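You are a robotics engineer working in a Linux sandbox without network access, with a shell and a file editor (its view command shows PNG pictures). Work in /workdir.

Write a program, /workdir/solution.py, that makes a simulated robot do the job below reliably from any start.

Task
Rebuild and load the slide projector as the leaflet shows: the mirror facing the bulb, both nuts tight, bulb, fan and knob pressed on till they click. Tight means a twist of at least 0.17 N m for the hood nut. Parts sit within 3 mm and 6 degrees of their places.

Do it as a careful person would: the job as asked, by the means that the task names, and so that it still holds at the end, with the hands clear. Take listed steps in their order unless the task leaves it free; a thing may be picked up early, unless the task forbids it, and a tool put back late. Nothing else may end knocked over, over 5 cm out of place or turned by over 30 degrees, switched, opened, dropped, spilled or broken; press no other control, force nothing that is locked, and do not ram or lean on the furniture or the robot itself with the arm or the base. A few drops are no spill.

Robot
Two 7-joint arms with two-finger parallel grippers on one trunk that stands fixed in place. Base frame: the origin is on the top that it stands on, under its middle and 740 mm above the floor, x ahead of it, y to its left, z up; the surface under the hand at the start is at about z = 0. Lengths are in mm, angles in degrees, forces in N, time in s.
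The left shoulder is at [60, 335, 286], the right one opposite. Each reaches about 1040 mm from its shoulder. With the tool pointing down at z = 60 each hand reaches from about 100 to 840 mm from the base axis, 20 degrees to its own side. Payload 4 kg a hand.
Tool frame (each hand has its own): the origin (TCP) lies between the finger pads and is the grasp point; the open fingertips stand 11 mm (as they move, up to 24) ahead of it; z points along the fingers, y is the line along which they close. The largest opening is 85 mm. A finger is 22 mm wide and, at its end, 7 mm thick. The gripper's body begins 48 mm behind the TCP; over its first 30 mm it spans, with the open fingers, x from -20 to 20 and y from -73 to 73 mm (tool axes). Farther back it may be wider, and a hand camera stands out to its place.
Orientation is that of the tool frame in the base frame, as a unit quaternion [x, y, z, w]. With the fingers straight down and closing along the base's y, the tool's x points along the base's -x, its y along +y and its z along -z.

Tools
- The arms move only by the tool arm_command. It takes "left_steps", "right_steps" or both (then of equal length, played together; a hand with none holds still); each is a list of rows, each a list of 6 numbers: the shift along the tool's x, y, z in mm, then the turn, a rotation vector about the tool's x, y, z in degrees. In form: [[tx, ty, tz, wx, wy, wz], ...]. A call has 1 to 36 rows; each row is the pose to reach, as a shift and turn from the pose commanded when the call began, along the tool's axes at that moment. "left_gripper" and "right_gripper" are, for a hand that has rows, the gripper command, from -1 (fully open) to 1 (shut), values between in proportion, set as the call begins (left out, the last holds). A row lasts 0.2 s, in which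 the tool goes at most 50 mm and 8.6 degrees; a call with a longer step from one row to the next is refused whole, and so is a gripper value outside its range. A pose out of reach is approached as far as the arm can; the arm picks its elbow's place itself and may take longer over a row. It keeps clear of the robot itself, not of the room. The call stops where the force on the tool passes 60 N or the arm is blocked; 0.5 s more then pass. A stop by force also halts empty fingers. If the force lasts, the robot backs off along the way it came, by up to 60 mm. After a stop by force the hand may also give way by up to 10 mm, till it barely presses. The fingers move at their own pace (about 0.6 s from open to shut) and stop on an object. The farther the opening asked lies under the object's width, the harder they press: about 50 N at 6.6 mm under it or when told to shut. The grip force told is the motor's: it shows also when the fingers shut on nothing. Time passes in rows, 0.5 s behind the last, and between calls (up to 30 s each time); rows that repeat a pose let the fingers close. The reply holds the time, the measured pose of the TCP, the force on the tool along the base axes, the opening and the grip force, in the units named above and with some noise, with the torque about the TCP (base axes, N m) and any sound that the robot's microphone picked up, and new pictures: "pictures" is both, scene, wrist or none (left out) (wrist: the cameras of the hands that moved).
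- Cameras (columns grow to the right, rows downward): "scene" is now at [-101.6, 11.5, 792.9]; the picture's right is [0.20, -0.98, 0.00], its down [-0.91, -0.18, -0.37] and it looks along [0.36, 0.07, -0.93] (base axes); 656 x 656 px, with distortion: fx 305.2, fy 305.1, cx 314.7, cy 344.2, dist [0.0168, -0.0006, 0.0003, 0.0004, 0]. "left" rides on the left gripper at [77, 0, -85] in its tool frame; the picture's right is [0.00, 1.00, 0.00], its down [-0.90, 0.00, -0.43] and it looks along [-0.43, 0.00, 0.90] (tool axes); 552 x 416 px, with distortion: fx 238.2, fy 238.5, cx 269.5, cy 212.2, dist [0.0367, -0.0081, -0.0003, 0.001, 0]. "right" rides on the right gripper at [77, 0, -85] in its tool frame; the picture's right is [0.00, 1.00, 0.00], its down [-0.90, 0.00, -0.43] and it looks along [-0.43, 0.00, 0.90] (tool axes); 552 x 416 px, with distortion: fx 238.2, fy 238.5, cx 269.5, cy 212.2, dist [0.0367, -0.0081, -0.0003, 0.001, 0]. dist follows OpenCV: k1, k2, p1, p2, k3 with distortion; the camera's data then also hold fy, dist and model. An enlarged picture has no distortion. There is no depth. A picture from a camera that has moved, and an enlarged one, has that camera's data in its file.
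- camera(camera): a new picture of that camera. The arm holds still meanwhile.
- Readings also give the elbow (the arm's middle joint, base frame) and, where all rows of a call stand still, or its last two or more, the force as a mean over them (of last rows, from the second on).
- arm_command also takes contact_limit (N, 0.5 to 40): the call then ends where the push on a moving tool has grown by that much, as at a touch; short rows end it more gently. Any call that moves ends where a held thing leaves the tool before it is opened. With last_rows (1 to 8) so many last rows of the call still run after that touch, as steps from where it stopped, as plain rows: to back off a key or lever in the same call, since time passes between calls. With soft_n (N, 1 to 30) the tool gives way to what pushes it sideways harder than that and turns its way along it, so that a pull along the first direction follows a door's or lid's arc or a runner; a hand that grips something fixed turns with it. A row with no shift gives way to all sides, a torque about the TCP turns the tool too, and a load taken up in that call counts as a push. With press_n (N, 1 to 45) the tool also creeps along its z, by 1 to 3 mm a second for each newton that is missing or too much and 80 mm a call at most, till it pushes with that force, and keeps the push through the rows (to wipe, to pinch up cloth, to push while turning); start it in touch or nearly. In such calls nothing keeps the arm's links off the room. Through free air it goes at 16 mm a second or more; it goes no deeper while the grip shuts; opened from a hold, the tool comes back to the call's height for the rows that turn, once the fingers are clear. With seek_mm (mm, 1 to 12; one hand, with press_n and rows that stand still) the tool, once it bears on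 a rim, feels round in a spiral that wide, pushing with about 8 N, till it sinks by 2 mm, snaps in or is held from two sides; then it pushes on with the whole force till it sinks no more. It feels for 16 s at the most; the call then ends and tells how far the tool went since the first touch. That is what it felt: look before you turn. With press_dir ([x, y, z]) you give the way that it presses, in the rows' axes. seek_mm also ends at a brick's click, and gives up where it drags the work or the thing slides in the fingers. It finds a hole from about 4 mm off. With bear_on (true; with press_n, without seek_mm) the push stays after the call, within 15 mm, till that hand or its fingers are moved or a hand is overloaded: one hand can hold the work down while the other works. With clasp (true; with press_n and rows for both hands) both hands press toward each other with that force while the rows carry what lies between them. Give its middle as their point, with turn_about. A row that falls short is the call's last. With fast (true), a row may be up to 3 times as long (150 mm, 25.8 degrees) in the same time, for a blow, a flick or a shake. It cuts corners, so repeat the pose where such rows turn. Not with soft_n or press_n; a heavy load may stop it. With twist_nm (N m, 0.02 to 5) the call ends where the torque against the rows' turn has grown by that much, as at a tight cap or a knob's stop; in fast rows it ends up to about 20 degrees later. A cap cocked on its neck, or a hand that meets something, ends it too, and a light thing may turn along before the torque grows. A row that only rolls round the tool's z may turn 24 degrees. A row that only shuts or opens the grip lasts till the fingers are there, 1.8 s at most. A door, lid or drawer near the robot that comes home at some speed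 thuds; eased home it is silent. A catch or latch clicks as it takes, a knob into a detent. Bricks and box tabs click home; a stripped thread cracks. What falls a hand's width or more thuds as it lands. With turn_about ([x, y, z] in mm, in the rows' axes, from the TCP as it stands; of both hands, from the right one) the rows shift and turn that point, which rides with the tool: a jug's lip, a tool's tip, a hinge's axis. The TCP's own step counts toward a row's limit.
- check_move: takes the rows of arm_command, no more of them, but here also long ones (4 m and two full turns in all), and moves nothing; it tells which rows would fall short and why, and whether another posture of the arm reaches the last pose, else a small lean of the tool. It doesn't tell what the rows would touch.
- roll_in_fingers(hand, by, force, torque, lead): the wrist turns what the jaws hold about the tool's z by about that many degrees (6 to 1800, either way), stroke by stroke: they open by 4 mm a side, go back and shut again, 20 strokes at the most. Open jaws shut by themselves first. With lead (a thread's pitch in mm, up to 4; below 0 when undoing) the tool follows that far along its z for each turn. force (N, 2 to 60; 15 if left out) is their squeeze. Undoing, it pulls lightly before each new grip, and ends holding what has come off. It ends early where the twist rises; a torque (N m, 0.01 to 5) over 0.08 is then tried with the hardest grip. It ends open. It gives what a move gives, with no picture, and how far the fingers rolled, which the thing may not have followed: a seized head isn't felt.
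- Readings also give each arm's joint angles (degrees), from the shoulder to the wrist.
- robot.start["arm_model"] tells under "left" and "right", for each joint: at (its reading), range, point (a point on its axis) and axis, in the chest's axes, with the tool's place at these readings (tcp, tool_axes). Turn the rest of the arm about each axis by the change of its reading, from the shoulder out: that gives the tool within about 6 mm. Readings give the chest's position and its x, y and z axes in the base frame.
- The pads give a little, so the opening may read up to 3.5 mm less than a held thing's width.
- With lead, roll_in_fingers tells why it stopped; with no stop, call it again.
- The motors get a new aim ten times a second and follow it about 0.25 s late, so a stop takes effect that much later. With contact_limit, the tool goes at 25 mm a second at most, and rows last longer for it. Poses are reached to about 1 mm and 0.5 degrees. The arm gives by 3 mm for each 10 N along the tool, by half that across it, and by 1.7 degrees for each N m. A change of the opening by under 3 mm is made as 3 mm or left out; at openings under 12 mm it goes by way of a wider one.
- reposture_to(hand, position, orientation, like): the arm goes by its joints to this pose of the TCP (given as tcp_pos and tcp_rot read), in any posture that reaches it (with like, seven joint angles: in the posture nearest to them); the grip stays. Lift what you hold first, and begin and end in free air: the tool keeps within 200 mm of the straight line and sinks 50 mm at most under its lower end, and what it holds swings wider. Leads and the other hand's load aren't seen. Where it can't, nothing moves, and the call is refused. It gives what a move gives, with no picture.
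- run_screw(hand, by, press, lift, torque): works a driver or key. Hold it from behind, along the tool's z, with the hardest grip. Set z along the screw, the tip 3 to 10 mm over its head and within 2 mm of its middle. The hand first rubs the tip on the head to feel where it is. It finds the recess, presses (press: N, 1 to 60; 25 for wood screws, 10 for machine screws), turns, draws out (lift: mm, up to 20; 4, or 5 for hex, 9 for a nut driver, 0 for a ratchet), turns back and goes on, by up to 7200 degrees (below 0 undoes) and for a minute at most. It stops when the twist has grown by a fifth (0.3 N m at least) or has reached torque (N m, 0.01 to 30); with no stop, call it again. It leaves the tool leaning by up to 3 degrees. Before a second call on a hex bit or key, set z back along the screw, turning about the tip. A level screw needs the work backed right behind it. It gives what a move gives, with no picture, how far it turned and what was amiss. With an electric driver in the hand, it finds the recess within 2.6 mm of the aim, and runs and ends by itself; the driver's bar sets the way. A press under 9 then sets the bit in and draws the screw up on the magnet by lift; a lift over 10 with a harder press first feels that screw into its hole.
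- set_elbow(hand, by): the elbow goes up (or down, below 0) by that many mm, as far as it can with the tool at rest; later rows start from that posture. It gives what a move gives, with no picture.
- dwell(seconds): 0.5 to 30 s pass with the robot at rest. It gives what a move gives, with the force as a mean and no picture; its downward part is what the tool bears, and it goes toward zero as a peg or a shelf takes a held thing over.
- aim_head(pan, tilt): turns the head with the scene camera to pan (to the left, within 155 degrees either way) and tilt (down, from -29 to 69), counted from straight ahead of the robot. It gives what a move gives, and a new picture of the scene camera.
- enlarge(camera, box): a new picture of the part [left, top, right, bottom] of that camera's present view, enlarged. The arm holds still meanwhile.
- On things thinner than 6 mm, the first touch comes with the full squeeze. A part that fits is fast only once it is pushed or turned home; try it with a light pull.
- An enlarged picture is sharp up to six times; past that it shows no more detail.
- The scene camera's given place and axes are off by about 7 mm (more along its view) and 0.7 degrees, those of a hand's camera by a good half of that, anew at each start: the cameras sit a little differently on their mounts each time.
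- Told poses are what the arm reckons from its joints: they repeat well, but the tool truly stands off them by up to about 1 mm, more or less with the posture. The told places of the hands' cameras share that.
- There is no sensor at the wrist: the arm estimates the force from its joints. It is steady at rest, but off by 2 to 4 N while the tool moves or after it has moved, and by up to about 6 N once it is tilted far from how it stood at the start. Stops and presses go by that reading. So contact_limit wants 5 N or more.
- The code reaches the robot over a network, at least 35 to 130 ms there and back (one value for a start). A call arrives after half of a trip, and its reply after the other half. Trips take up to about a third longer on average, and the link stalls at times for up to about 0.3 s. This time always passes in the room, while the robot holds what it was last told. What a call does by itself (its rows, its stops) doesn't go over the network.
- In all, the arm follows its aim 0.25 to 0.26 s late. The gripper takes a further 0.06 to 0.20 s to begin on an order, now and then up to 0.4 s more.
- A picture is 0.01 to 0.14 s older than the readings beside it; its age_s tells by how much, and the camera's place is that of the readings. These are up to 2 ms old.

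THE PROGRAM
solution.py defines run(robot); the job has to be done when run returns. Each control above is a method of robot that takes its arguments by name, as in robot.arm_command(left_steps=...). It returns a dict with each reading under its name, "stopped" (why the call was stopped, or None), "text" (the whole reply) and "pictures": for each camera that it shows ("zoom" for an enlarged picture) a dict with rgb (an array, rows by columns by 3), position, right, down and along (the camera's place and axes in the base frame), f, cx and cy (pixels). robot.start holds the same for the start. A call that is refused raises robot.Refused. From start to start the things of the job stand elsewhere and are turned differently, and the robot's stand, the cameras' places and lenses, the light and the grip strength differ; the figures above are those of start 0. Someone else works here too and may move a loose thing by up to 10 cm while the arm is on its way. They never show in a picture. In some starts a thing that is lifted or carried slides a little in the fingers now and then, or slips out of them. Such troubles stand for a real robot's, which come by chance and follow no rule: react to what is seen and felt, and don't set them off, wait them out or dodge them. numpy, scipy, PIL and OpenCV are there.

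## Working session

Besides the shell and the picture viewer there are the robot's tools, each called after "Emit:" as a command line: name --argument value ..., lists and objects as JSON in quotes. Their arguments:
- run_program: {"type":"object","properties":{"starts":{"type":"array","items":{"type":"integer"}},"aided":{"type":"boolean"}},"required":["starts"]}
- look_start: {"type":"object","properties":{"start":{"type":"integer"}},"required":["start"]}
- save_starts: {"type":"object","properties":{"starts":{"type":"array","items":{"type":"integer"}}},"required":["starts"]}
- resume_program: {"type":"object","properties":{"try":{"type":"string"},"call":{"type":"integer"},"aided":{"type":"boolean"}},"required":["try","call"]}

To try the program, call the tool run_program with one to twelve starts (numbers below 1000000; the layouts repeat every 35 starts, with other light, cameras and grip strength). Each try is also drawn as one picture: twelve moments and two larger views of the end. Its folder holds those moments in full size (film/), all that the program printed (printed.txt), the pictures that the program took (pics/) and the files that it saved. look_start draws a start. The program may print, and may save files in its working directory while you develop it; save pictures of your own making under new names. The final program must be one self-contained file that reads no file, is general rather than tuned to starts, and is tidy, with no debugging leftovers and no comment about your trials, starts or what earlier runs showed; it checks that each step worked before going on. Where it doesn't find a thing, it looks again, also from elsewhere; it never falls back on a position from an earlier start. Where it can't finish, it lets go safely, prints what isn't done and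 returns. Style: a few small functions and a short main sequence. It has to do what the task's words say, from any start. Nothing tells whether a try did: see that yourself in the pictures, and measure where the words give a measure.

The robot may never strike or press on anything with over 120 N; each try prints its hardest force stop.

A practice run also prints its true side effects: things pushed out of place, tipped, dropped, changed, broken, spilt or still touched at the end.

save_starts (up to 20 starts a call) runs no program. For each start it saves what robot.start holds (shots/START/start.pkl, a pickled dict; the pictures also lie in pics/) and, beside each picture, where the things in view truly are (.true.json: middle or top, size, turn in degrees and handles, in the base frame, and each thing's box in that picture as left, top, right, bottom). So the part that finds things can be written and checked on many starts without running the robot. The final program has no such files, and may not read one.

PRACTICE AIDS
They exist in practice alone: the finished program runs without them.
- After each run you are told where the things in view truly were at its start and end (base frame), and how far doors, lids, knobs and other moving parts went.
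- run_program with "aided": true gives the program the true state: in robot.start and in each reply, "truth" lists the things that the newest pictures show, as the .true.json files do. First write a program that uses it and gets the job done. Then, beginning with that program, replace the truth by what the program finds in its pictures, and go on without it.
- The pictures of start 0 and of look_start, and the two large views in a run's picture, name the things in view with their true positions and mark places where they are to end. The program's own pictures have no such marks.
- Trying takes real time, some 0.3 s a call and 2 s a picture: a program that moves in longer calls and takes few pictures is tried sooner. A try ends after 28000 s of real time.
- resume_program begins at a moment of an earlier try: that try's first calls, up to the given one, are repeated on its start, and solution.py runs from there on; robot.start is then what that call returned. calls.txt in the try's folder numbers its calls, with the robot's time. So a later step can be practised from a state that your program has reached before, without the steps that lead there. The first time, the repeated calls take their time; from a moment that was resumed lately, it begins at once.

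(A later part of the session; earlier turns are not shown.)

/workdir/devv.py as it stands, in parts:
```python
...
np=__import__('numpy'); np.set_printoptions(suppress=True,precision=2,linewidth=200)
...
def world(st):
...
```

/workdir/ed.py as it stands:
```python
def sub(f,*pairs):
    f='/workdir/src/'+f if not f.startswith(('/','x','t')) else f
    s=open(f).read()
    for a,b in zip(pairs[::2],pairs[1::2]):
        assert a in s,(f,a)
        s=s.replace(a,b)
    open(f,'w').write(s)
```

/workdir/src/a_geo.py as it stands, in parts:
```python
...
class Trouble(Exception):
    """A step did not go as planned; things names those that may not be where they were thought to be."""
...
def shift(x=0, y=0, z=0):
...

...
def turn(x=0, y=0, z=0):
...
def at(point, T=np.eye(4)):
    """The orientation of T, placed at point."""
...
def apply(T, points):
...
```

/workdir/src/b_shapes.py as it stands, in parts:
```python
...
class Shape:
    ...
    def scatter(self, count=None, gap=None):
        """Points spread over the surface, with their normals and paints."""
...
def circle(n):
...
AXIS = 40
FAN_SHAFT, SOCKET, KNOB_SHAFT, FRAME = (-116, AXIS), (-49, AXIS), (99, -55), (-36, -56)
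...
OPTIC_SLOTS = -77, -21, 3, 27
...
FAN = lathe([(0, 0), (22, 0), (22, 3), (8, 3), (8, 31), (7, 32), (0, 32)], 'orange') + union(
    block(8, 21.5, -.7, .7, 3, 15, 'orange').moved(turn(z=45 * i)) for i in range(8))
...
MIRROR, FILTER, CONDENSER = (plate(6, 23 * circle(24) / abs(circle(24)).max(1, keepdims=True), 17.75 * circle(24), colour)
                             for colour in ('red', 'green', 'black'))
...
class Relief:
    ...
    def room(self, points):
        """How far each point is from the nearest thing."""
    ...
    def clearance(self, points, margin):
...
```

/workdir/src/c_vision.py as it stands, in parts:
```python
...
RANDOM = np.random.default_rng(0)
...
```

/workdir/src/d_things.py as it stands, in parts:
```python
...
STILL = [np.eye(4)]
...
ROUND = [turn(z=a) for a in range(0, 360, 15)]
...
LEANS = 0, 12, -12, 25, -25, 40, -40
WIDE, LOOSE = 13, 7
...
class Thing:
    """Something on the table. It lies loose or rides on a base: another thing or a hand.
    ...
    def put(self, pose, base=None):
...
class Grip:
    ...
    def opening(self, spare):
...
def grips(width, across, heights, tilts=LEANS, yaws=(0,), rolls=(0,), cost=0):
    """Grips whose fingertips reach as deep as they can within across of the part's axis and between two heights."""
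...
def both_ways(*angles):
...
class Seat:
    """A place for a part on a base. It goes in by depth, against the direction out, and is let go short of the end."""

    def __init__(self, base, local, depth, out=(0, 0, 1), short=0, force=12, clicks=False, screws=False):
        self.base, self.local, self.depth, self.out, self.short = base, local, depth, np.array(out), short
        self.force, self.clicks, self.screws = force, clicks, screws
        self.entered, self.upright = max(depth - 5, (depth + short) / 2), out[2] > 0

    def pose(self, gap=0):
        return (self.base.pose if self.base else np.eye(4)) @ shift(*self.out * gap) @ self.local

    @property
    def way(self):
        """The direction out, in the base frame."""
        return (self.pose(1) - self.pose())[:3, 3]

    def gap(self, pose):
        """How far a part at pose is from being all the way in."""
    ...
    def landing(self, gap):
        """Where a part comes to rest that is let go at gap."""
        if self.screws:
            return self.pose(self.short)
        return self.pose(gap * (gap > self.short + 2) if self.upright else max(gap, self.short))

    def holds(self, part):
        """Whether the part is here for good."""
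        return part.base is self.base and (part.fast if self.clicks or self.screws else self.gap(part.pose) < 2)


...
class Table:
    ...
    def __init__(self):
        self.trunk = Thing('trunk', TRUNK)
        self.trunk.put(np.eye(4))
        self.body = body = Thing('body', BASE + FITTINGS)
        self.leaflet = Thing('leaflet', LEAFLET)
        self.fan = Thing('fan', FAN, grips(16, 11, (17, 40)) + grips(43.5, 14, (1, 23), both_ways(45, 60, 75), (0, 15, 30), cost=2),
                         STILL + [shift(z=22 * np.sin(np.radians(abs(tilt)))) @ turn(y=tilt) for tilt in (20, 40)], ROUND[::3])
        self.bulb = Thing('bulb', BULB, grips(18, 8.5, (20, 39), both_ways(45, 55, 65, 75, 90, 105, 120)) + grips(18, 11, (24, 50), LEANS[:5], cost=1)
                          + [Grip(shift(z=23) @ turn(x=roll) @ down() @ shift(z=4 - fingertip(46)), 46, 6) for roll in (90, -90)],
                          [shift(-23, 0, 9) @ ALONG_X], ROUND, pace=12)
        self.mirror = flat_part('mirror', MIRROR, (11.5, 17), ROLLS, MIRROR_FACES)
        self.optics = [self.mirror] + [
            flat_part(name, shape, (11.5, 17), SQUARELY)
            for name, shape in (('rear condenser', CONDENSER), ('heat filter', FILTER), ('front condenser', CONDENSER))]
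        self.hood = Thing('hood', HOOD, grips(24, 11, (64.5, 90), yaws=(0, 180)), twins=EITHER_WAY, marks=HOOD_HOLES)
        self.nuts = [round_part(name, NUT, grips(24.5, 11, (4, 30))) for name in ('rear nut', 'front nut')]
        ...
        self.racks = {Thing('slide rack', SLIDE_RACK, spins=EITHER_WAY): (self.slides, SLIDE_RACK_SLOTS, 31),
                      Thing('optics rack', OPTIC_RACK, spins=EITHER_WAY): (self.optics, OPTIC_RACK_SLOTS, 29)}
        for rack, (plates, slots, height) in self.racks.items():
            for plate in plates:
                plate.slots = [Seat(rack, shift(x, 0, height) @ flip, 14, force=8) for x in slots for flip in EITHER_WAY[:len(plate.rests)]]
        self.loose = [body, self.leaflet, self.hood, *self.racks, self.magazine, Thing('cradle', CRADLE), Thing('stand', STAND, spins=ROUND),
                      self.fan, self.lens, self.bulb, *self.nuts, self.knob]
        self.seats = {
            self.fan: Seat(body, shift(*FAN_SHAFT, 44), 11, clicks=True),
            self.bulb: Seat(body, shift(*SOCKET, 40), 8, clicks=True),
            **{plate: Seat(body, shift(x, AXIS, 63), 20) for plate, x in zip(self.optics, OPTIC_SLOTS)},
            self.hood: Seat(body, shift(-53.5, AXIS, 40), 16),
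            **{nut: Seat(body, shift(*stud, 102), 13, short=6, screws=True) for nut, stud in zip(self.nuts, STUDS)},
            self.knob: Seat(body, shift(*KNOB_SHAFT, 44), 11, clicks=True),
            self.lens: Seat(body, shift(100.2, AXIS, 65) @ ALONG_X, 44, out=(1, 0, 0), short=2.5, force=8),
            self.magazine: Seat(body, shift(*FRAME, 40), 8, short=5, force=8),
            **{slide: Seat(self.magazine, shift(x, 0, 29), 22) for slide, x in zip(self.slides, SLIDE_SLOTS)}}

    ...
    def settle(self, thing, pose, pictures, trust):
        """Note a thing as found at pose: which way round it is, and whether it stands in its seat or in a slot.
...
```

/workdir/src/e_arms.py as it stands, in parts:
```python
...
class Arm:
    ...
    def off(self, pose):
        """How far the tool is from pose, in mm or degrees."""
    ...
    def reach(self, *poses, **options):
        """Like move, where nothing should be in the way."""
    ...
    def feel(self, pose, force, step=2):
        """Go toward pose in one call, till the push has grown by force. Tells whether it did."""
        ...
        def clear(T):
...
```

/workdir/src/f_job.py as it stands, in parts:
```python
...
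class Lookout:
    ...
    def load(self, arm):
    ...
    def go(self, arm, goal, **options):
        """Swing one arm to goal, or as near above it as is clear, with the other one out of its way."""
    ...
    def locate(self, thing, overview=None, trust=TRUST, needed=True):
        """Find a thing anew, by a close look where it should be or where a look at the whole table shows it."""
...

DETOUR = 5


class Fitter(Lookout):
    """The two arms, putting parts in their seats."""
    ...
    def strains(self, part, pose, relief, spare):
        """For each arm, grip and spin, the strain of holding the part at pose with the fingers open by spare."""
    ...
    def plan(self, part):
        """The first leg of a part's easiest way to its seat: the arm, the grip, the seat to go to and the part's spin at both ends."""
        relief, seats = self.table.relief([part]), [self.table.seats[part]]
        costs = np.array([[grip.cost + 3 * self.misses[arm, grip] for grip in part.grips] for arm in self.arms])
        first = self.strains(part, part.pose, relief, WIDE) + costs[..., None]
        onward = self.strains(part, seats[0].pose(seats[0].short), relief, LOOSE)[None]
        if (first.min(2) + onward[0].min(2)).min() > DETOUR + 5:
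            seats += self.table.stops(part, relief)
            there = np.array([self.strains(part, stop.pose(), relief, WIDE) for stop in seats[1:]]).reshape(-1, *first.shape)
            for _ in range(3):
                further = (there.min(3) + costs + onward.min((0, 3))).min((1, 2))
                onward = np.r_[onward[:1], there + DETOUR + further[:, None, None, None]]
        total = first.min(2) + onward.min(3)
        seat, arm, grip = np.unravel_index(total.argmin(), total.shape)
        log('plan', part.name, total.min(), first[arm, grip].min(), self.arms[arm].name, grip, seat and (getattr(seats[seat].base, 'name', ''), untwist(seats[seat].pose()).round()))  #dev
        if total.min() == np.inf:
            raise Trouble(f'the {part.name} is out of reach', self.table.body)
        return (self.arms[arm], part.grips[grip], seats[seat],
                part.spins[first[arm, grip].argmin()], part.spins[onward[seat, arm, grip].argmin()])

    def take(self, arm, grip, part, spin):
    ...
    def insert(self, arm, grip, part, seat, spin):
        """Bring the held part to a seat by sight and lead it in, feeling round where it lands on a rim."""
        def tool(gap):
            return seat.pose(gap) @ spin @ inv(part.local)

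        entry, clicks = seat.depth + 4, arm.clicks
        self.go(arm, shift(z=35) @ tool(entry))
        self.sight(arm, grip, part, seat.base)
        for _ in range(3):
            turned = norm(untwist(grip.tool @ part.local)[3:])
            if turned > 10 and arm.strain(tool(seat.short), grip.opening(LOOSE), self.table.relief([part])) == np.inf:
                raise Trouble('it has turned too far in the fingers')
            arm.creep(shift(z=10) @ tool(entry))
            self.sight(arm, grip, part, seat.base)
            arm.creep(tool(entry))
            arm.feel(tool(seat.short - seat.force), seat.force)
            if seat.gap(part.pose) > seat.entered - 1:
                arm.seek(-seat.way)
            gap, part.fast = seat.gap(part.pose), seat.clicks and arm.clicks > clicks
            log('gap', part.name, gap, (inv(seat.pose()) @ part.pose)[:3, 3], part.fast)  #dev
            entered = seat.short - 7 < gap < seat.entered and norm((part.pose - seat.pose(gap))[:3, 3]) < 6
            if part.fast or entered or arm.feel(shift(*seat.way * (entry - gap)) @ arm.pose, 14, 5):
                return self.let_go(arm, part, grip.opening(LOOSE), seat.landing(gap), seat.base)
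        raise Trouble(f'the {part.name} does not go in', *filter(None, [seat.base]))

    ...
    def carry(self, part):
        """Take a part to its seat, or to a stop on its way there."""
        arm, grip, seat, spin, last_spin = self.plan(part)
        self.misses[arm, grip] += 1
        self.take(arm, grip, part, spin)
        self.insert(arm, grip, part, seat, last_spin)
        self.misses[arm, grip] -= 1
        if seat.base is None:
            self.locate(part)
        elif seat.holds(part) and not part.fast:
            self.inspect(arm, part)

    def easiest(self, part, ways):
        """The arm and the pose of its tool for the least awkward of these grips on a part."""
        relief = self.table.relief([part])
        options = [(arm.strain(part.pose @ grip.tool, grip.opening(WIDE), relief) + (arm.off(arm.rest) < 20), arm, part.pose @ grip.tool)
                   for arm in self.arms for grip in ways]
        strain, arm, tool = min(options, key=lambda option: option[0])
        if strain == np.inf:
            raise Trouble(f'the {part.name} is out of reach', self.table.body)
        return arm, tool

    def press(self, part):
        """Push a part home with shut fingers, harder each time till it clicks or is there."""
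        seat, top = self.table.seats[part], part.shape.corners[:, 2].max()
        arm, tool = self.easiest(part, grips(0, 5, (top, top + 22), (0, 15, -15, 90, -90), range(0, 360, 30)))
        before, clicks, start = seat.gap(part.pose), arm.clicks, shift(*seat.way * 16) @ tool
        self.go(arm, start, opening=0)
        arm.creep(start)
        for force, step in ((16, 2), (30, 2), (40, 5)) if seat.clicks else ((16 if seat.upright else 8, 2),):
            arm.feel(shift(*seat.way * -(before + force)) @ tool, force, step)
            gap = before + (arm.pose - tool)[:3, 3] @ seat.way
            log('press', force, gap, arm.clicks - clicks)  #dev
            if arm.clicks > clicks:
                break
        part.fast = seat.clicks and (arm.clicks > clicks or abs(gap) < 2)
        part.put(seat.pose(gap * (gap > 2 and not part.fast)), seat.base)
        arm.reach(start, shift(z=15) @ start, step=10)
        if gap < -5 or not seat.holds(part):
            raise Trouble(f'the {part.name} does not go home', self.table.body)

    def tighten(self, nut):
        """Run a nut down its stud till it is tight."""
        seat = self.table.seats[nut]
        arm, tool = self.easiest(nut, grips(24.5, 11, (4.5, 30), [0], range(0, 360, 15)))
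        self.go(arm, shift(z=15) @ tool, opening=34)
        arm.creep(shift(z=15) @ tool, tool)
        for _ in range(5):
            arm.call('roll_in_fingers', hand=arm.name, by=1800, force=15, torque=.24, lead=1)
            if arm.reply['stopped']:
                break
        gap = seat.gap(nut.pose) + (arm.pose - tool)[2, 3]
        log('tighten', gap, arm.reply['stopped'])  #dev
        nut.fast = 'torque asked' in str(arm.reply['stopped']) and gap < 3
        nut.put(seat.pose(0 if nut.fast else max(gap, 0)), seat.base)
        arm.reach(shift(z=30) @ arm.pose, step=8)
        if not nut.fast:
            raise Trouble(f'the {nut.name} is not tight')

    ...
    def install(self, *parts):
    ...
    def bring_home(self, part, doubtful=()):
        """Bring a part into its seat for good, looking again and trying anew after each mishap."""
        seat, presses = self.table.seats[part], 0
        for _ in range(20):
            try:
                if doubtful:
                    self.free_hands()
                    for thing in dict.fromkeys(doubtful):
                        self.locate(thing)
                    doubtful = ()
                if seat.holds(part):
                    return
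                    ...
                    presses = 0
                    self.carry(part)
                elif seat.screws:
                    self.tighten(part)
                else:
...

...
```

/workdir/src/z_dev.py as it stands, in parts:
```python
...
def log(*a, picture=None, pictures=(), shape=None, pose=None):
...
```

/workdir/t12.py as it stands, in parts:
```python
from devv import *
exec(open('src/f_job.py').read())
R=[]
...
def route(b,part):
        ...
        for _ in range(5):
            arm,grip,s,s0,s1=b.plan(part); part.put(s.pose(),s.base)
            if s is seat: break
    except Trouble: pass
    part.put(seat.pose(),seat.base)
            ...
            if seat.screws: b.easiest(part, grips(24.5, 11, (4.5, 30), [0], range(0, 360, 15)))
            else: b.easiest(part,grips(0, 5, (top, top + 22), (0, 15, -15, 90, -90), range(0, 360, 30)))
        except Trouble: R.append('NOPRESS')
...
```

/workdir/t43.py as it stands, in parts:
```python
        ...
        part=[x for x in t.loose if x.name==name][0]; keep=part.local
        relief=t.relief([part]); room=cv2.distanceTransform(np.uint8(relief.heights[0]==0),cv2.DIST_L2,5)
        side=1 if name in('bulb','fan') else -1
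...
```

```bash
cd /workdir; cat > e1.py <<'EOF'
from ed import sub
sub('d_things.py',
"""        self.fan = Thing('fan', FAN, grips(16, 11, (17, 40)) + grips(43.5, 14, (1, 23), both_ways(45, 60, 75), (0, 15, 30), cost=2),
                         STILL + [shift(z=22 * np.sin(np.radians(abs(tilt)))) @ turn(y=tilt) for tilt in (20, 40)], ROUND[::3])
""",
"""        self.fan = Thing('fan', FAN, grips(16, 11, (17, 40)) + grips(43.5, 14, (1, 23), both_ways(45, 60, 75, 100, 125), (0, 15, 30), cost=2),
                         [shift(z=height) @ turn(y=tilt) for tilt, height in ((0, 0), (20, 7.5), (40, 14.1), (128.5, 26.2))], ROUND[::3])
""",
'''    """A place for a part on a base. It goes in by depth, against the direction out, and is let go short of the end."""

    def __init__(self, base, local, depth, out=(0, 0, 1), short=0, force=12, clicks=False, screws=False):
        self.base, self.local, self.depth, self.out, self.short = base, local, depth, np.array(out), short
        self.force, self.clicks, self.screws = force, clicks, screws
''',
'''    """A place for a part on a base. It goes in by depth, against the direction out, and is let go short of the end.

    A part with a finish has to be made fast there: by a 'push', a 'click' or a 'twist'.
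    """

    def __init__(self, base, local, depth, out=(0, 0, 1), short=0, force=12, finish=None):
        self.base, self.local, self.depth, self.out, self.short = base, local, depth, np.array(out), short
        self.force, self.finish = force, finish
''',
"        if self.screws:\n", "        if self.finish == 'twist':\n",
"(part.fast if self.clicks or self.screws else self.gap(part.pose) < 2)", "(part.fast if self.finish else self.gap(part.pose) < 2)",
"Seat(body, shift(*FAN_SHAFT, 44), 11, clicks=True)", "Seat(body, shift(*FAN_SHAFT, 44), 11, finish='click')",
"Seat(body, shift(*SOCKET, 40), 8, clicks=True)", "Seat(body, shift(*SOCKET, 40), 8, finish='click')",
"""            **{plate: Seat(body, shift(x, AXIS, 63), 20) for plate, x in zip(self.optics, OPTIC_SLOTS)},
""", """            **{plate: Seat(body, shift(x, AXIS, 63), 20, finish='push' if plate.shape is FILTER else None)
               for plate, x in zip(self.optics, OPTIC_SLOTS)},
""",
"13, short=6, screws=True)", "13, short=6, finish='twist')",
"Seat(body, shift(*KNOB_SHAFT, 44), 11, clicks=True)", "Seat(body, shift(*KNOB_SHAFT, 44), 11, finish='click')",
)
sub('f_job.py',
"grip.cost + 3 * self.misses[arm, grip] for", "grip.cost + 3 * self.misses[arm, grip] ** 2 for",
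"seat.gap(part.pose), seat.clicks and arm.clicks > clicks", "seat.gap(part.pose), seat.finish == 'click' and arm.clicks > clicks",
"""        for force, step in ((16, 2), (30, 2), (40, 5)) if seat.clicks else ((16 if seat.upright else 8, 2),):
""", """        for force, step in ((16, 2), (30, 2), (40, 5))[:3 if seat.finish else 1] if seat.upright else ((8, 2), (13, 2)):
""",
"""            if arm.clicks > clicks:
                break
        part.fast = seat.clicks and (arm.clicks > clicks or abs(gap) < 2)
""", """            if arm.clicks > clicks or gap < 1.5 and seat.finish != 'click':
                break
        part.fast = arm.clicks > clicks or abs(gap) < 2
""",
"elif seat.screws:", "elif seat.finish == 'twist':",
)
EOF
python3 e1.py; grep -n "clicks\|screws" src/*.py t12.py | cut -c1-170; sed -i "s/seat.screws/seat.finish=='twist'/" t12.py
sed -i 's/; room=cv2.distanceTransform(np.uint8(relief.heights\[0\]==0),cv2.DIST_L2,5)/; room=cv2.distanceTransform(np.uint8(relief.tenths[0]==0),cv2.DIST_L2,5)/' t43.py
(OMP_NUM_THREADS=1 timeout 500 python3 t43.py 1 bulb,magazine 25 > tmp/o1.txt 2>&1 &  OMP_NUM_THREADS=1 timeout 500 python3 t43.py 2 fan,knob,lens,hood 15 > tmp/o2.txt 2>&1; wait); cat tmp/o1.txt tmp/o2.txt
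```

```text
src/e_arms.py:11:        self.clicks = 0
src/e_arms.py:19:        self.clicks += any(line.startswith('heard') and ('snap' in line or 'click' in line) for line in reply['text'].splitlines())
src/f_job.py:266:        entry, clicks = seat.depth + 4, arm.clicks
src/f_job.py:279:            gap, part.fast = seat.gap(part.pose), seat.finish == 'click' and arm.clicks > clicks
src/f_job.py:314:        """Push a part home with shut fingers, harder each time till it clicks or is there."""
src/f_job.py:317:        before, clicks, start = seat.gap(part.pose), arm.clicks, shift(*seat.way * 16) @ tool
src/f_job.py:323:            log('press', force, gap, arm.clicks - clicks)  #dev
src/f_job.py:324:            if arm.clicks > clicks or gap < 1.5 and seat.finish != 'click':
src/f_job.py:326:        part.fast = arm.clicks > clicks or abs(gap) < 2
t12.py:32:            if seat.screws: b.easiest(part, grips(24.5, 11, (4.5, 30), [0], range(0, 360, 15)))
bulb 7 hard 3 of 300
    1 [79.0, -92.0] 244 15 -60
    4 [178.0, 369.0] 122 41 -143
    5 [601.0, 299.0] 542 16 -139
    7 [269.0, 465.0] 247 12 -96
    8 [85.0, 428.0] 97 22 62
    10 [151.0, 377.0] 100 25 45
    11 [171.0, 343.0] 111 25 40
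magazine 3 hard 1 of 300
    1 [154.0, -332.0] 94 13 0
    1 [601.0, -235.0] 550 16 0
    5 [293.0, -88.0] 340 15 0
fan 0 hard 0 of 180
knob 0 hard 0 of 180
lens 0 hard 1 of 180
hood 0 hard 0 of 180
```

```bash
cd /workdir; cat > e2.py <<'EOF'
from ed import sub
sub('d_things.py',
"part.base is self.base and (part.fast if self.finish else self.gap(part.pose) < 2)", "part.base is self.base and self.gap(part.pose) < 2 and (part.fast or not self.finish)")
sub('f_job.py',
'''        """The first leg of a part's easiest way to its seat: the arm, the grip, the seat to go to and the part's spin at both ends."""
''', '''        """The first leg of a part's easiest way to its seat, if there is one: arm, grip, seat to go to and the spin at both ends."""
''',
"""        if total.min() == np.inf:
            raise Trouble(f'the {part.name} is out of reach', self.table.body)
        return (self.arms[arm], part.grips[grip], seats[seat],
                part.spins[first[arm, grip].argmin()], part.spins[onward[seat, arm, grip].argmin()])
""", """        if total.min() < HOPELESS:
            return (self.arms[arm], part.grips[grip], seats[seat],
                    part.spins[first[arm, grip].argmin()], part.spins[onward[seat, arm, grip].argmin()])
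""",
"DETOUR = 5\n", "DETOUR, HOPELESS = 5, 60\n",
"""        arm, grip, seat, spin, last_spin = self.plan(part)
        self.misses[arm, grip] += 1
""", """        leg = self.plan(part)
        if leg is None:
            return self.drag(part)
        arm, grip, seat, spin, last_spin = leg
        self.misses[arm, grip] += 1
""",
'''    def easiest(self, part, ways):
        """The arm and the pose of its tool for the least awkward of these grips on a part."""
        relief = self.table.relief([part])
        options = [(arm.strain(part.pose @ grip.tool, grip.opening(WIDE), relief) + (arm.off(arm.rest) < 20), arm, part.pose @ grip.tool)
''', '''    def easiest(self, part, frame, ways):
        """The arm and the pose of its tool for the least awkward of these grips, which are given in a frame on the part."""
        relief = self.table.relief([part])
        options = [(arm.strain(frame @ grip.tool, grip.opening(WIDE), relief) + (arm.off(arm.rest) < 20), arm, frame @ grip.tool)
''',
"self.easiest(part, grips(0, 5,", "self.easiest(part, part.pose, grips(0, 5,",
"self.easiest(nut, grips(", "self.easiest(nut, nut.pose, grips(",
'''    def press(self, part):
''', '''    def drag(self, part):
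        """Draw a loose part that can't be taken where it lies to a better spot close by, with shut fingers on its top."""
        def awkward(way):
            blocked = min(relief.clearance(points + way[:3, 3] * share, 0) for share in (.3, .6, 1)) < -2
            strain = self.strains(part, way @ part.pose, relief, WIDE).min() + arm.strain(way @ tool, 0, relief)
            return 100 * blocked + min(strain, HOPELESS) - relief.room(apply(way, points)).min() / 10 + RANDOM.random()

        self.misses.clear()
        if part.base is not None:
            raise Trouble(f'the {part.name} is out of reach', self.table.body)
        relief, points = self.table.relief([part]), apply(part.pose, part.shape.scatter(400)[0])
        top = max(points, key=lambda point: point[2] - norm((point - part.middle)[:2]) / 3)
        arm, tool = self.easiest(part, at(top), grips(0, 5, (0, 22), LEANS, range(0, 360, 30)))
        way = min((shift(*way) for way in 45 * circle(12)), key=awkward)
        log('drag', part.name, arm.name, tool, way)  #dev
        self.go(arm, shift(z=15) @ tool, opening=0)
        arm.feel(shift(z=-15) @ tool, 6)
        arm.feel(way @ arm.pose, 15, 5)
        arm.reach(shift(z=45) @ arm.pose, step=8)
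        self.locate(part)

    def press(self, part):
''')
EOF
python3 e2.py
sed -i "s/b.easiest(part, grips/b.easiest(part, part.pose, grips/; s/b.easiest(part,grips/b.easiest(part,part.pose,grips/; s/arm,grip,s,s0,s1=b.plan(part); part.put/arm,grip,s,s0,s1=b.plan(part); part.put/; s/except Trouble: pass/except (Trouble,TypeError): pass/" t12.py
cat > t47.py <<'EOF'
# plan for the fallen fan of 025_start115
from t12 import *
d=pickle.load(open('runs/025_start115/dbg/007_locate_fan.pkl','rb'))
b=Fitter(Rob); W,by=world(d['state']); b.table=W
for a in b.arms: a.pose=a.rest
W.fan.put(d['pose']); W.settle(W.fan,d['pose'],[],0)
t0=time.process_time(); route(b,W.fan); print(R,time.process_time()-t0)
EOF
python3 t47.py; grep -n "ready\|DROP" runs/025_start115/log.txt; sed -n '/DROP fan/,/^match fan/p' runs/025_start115/log.txt | cut -c1-120; sed -n 76,100p runs/025_start115/calls.txt | cut -c1-150
```

```text
['fan:infl0'] 37.308196869
82:==== checkpoint ready call 77 cpu 63.63 
94:DROP fan 0.56 [ 413.4  185.3  129.8   -0.5    0.4 -179.5] 
DROP fan 0.56 [ 413.4  185.3  129.8   -0.5    0.4 -179.5] 
trouble fan it slipped out of the fingers (practice) [] 
   #88 t=229.3 arm_command left 3 [0. 0. 0. 0. 0. 0.] {'left_gripper': 0.7058823529411764} -> [413.6, 185.1, 171.1] F[1.
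   #89 t=231.0 arm_command left 5 [ -0.1  -0.1 -48.9  -0.    0.   -0. ]  -> [413.3, 185.3, 220.5] F[0.1, -0.1, 1.1] o12.
   #90 t=233.9 arm_command left 7 [ -5.9   0.8  -9.5  -0.9 -14.9  -6.7] {'left_gripper': -1.0} -> [407.9, 184.3, 229.9] 
   #92 t=237.4 arm_command left 13 [-6.3 15.8  2.5 18.7  3.6 51.4] {'left_gripper': -1.0} -> [403.0, 167.7, 229.0] F[0.6
   #93 t=240.8 arm_command left 14 [ 11.   17.9  -0.8  19.7 -11.2  62.3] {'left_gripper': -1.0} -> [396.6, 148.4, 225.5]
   #95 t=245.7 arm_command left 20 [-24.1  93.3  39.1 -12.1  34.9 -91. ] {'left_gripper': -1.0} -> [326.2, 221.7, 203.1]
locate fan 0.73 176.24 [500.   45.8  22.6 124.8 -95.2  50.6] [4]
   #97 t=251.8 arm_command left 9 [127.6  82.2  72.9  -3.1   0.2  10.5] {'left_gripper': -1.0} -> [425.3, 91.0, 165.1] F
   #99 t=255.1 arm_command left 12 [ 59.9  15.4  -2.    4.4 -18.8  35.4] {'left_gripper': -1.0} -> [464.1, 45.4, 183.6] 
   #100 t=257.1 arm_command left 7 [ 56.7 -17.6  -7.8   1.2 -21.5  26.1] {'left_gripper': -1.0} -> [501.3, -1.0, 186.1] 
   #102 t=260.7 arm_command left 13 [-19.8   2.7   6.3 -13.6  10.6 -41.1] {'left_gripper': -1.0} -> [500.9, 19.6, 191.1]
   #103 t=263.7 arm_command left 12 [-16.2 -10.2   5.4 -17.    0.8 -44. ] {'left_gripper': -1.0} -> [497.2, 38.9, 190.8]
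locate fan 1.25 4.57 [498.1  47.9  25.  113.  -96.6  69.9] [5]
match fan 1.25 [498.1  47.9  25.  113.  -96.6  69.9] 
76 202.1 s arm_command
77 202.2 s enlarge
78 210.7 s arm_command
79 210.9 s enlarge
80 213.5 s arm_command
81 214.5 s arm_command
82 216.4 s arm_command
83 218.0 s arm_command
84 221.1 s arm_command
85 224.8 s arm_command
86 226.2 s arm_command
87 227.9 s arm_command
88 229.3 s arm_command
89 231.0 s arm_command
90 233.9 s arm_command
91 234.0 s enlarge
92 237.4 s arm_command
93 240.8 s arm_command
94 241.0 s enlarge
95 245.7 s arm_command
96 245.9 s enlarge
97 251.8 s arm_command
98 252.0 s enlarge
99 255.1 s arm_command
100 257.1 s arm_command
```

```bash
cd /workdir; python3 - <<'EOF'
import pickle
d=pickle.load(open('runs/025_start115/dbg/006_locate_body.pkl','rb'))
print(d['state']['calls'], d['state']['things']['fan'])
pickle.dump(d['state'],open('tmp/st115.pkl','wb'))
EOF
sed -i "s#^RESUME = .*#RESUME = '/workdir/tmp/st115.pkl'#; s/^DROPS = .*/DROPS = 0/" x1.py
cat > x4.py <<'EOF'

def rebuild(fitter):
    t = fitter.table
    fitter.install(t.fan)
    for part in (t.bulb, t.nuts[0], t.magazine, t.knob):
        before = part.middle
        try: fitter.drag(part)
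        except Trouble as e: log('trouble', e)
        log('dragged', part.name, part.middle - before)
EOF
cat build.py; cat x1.py x4.py > x5.py; python3 build.py dev x5.py
```

```text
115 (None, array([[-3.40060406e-02, -9.09029916e-01,  4.15341095e-01,
         4.98137472e+02],
       [-6.78028731e-01, -2.84332778e-01, -6.77814075e-01,
         4.78604196e+01],
       [ 7.34248322e-01, -3.04662961e-01, -6.06679359e-01,
         2.49635132e+01],
       [ 0.00000000e+00,  0.00000000e+00,  0.00000000e+00,
         1.00000000e+00]]))
import sys,glob,re
# build.py final | build.py dev [extra.py]
src=''.join(open(f).read() for f in sorted(glob.glob('/workdir/src/[a-y]_*.py')))
if sys.argv[1]=='final':
    src=''.join(l for l in src.splitlines(True) if not l.rstrip().endswith('#dev'))
else:
    src+=open('/workdir/src/z_dev.py').read()
    for f in sys.argv[2:]: src+='\n\n'+open(f).read()
open('/workdir/solution.py','w').write(src)
compile(src,'solution.py','exec'); print(len(src.splitlines()),'lines')
1679 lines
```

Emit:
resume_program --try "025_start115" --call 115 --aided true

```text
start 115: the program ran to its end; ended at 1512 s after 276 calls; force stops 0; side effects: none; picture: runs/026_start115/film.png
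truly, at the start (base frame, mm): projector body middle [330.0, 70.0, 58.0], turned -90.0 degrees; red-framed mirror middle [257.0, 397.0, 29.0], turned -122.0 degrees; condenser lens middle [295.0, 458.0, 29.0], turned -122.0 degrees; green heat filter middle [276.0, 427.0, 29.0], turned -122.0 degrees; condenser lens middle [238.0, 366.0, 29.0], turned -122.0 degrees; lamp hood middle [495.0, 377.0, 40.0], turned -103.0 degrees; projection lens middle [355.0, -261.0, 24.0], turned -133.0 degrees; slide magazine middle [204.0, -404.0, 13.0], turned 173.0 degrees; white photo slide middle [136.0, -148.0, 31.0], turned -57.0 degrees; blue photo slide middle [84.0, -68.0, 31.0], turned -57.0 degrees; yellow photo slide middle [170.0, -202.0, 31.0], turned -57.0 degrees; green photo slide middle [101.0, -95.0, 31.0], turned -57.0 degrees; red photo slide middle [153.0, -175.0, 31.0], turned -57.0 degrees; orange photo slide middle [118.0, -121.0, 31.0], turned -57.0 degrees; projector bulb middle [131.0, 14.0, 9.0], turned 167.0 degrees; orange fan middle [471.0, 186.0, 16.0], turned 58.0 degrees
truly, at the end (base frame, mm): projector body middle [330.0, 70.0, 58.0], turned -90.0 degrees; red-framed mirror middle [257.0, 397.0, 29.0], turned -122.0 degrees; condenser lens middle [295.0, 458.0, 29.0], turned -122.0 degrees; green heat filter middle [276.0, 427.0, 29.0], turned -122.0 degrees; condenser lens middle [238.0, 366.0, 29.0], turned -122.0 degrees; lamp hood middle [495.0, 377.0, 40.0], turned -103.0 degrees; projection lens middle [355.0, -261.0, 24.0], turned -133.0 degrees; slide magazine middle [204.0, -404.0, 13.0], turned 173.0 degrees; white photo slide middle [136.0, -148.0, 31.0], turned -57.0 degrees; blue photo slide middle [84.0, -68.0, 31.0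], turned -57.0 degrees; yellow photo slide middle [170.0, -202.0, 31.0], turned -57.0 degrees; green photo slide middle [101.0, -95.0, 31.0], turned -57.0 degrees; red photo slide middle [153.0, -175.0, 31.0], turned -57.0 degrees; orange photo slide middle [118.0, -121.0, 31.0], turned -57.0 degrees; projector bulb middle [131.0, 14.0, 9.0], turned 167.0 degrees; orange fan middle [370.0, 185.0, 60.0], turned 91.0 degrees
```

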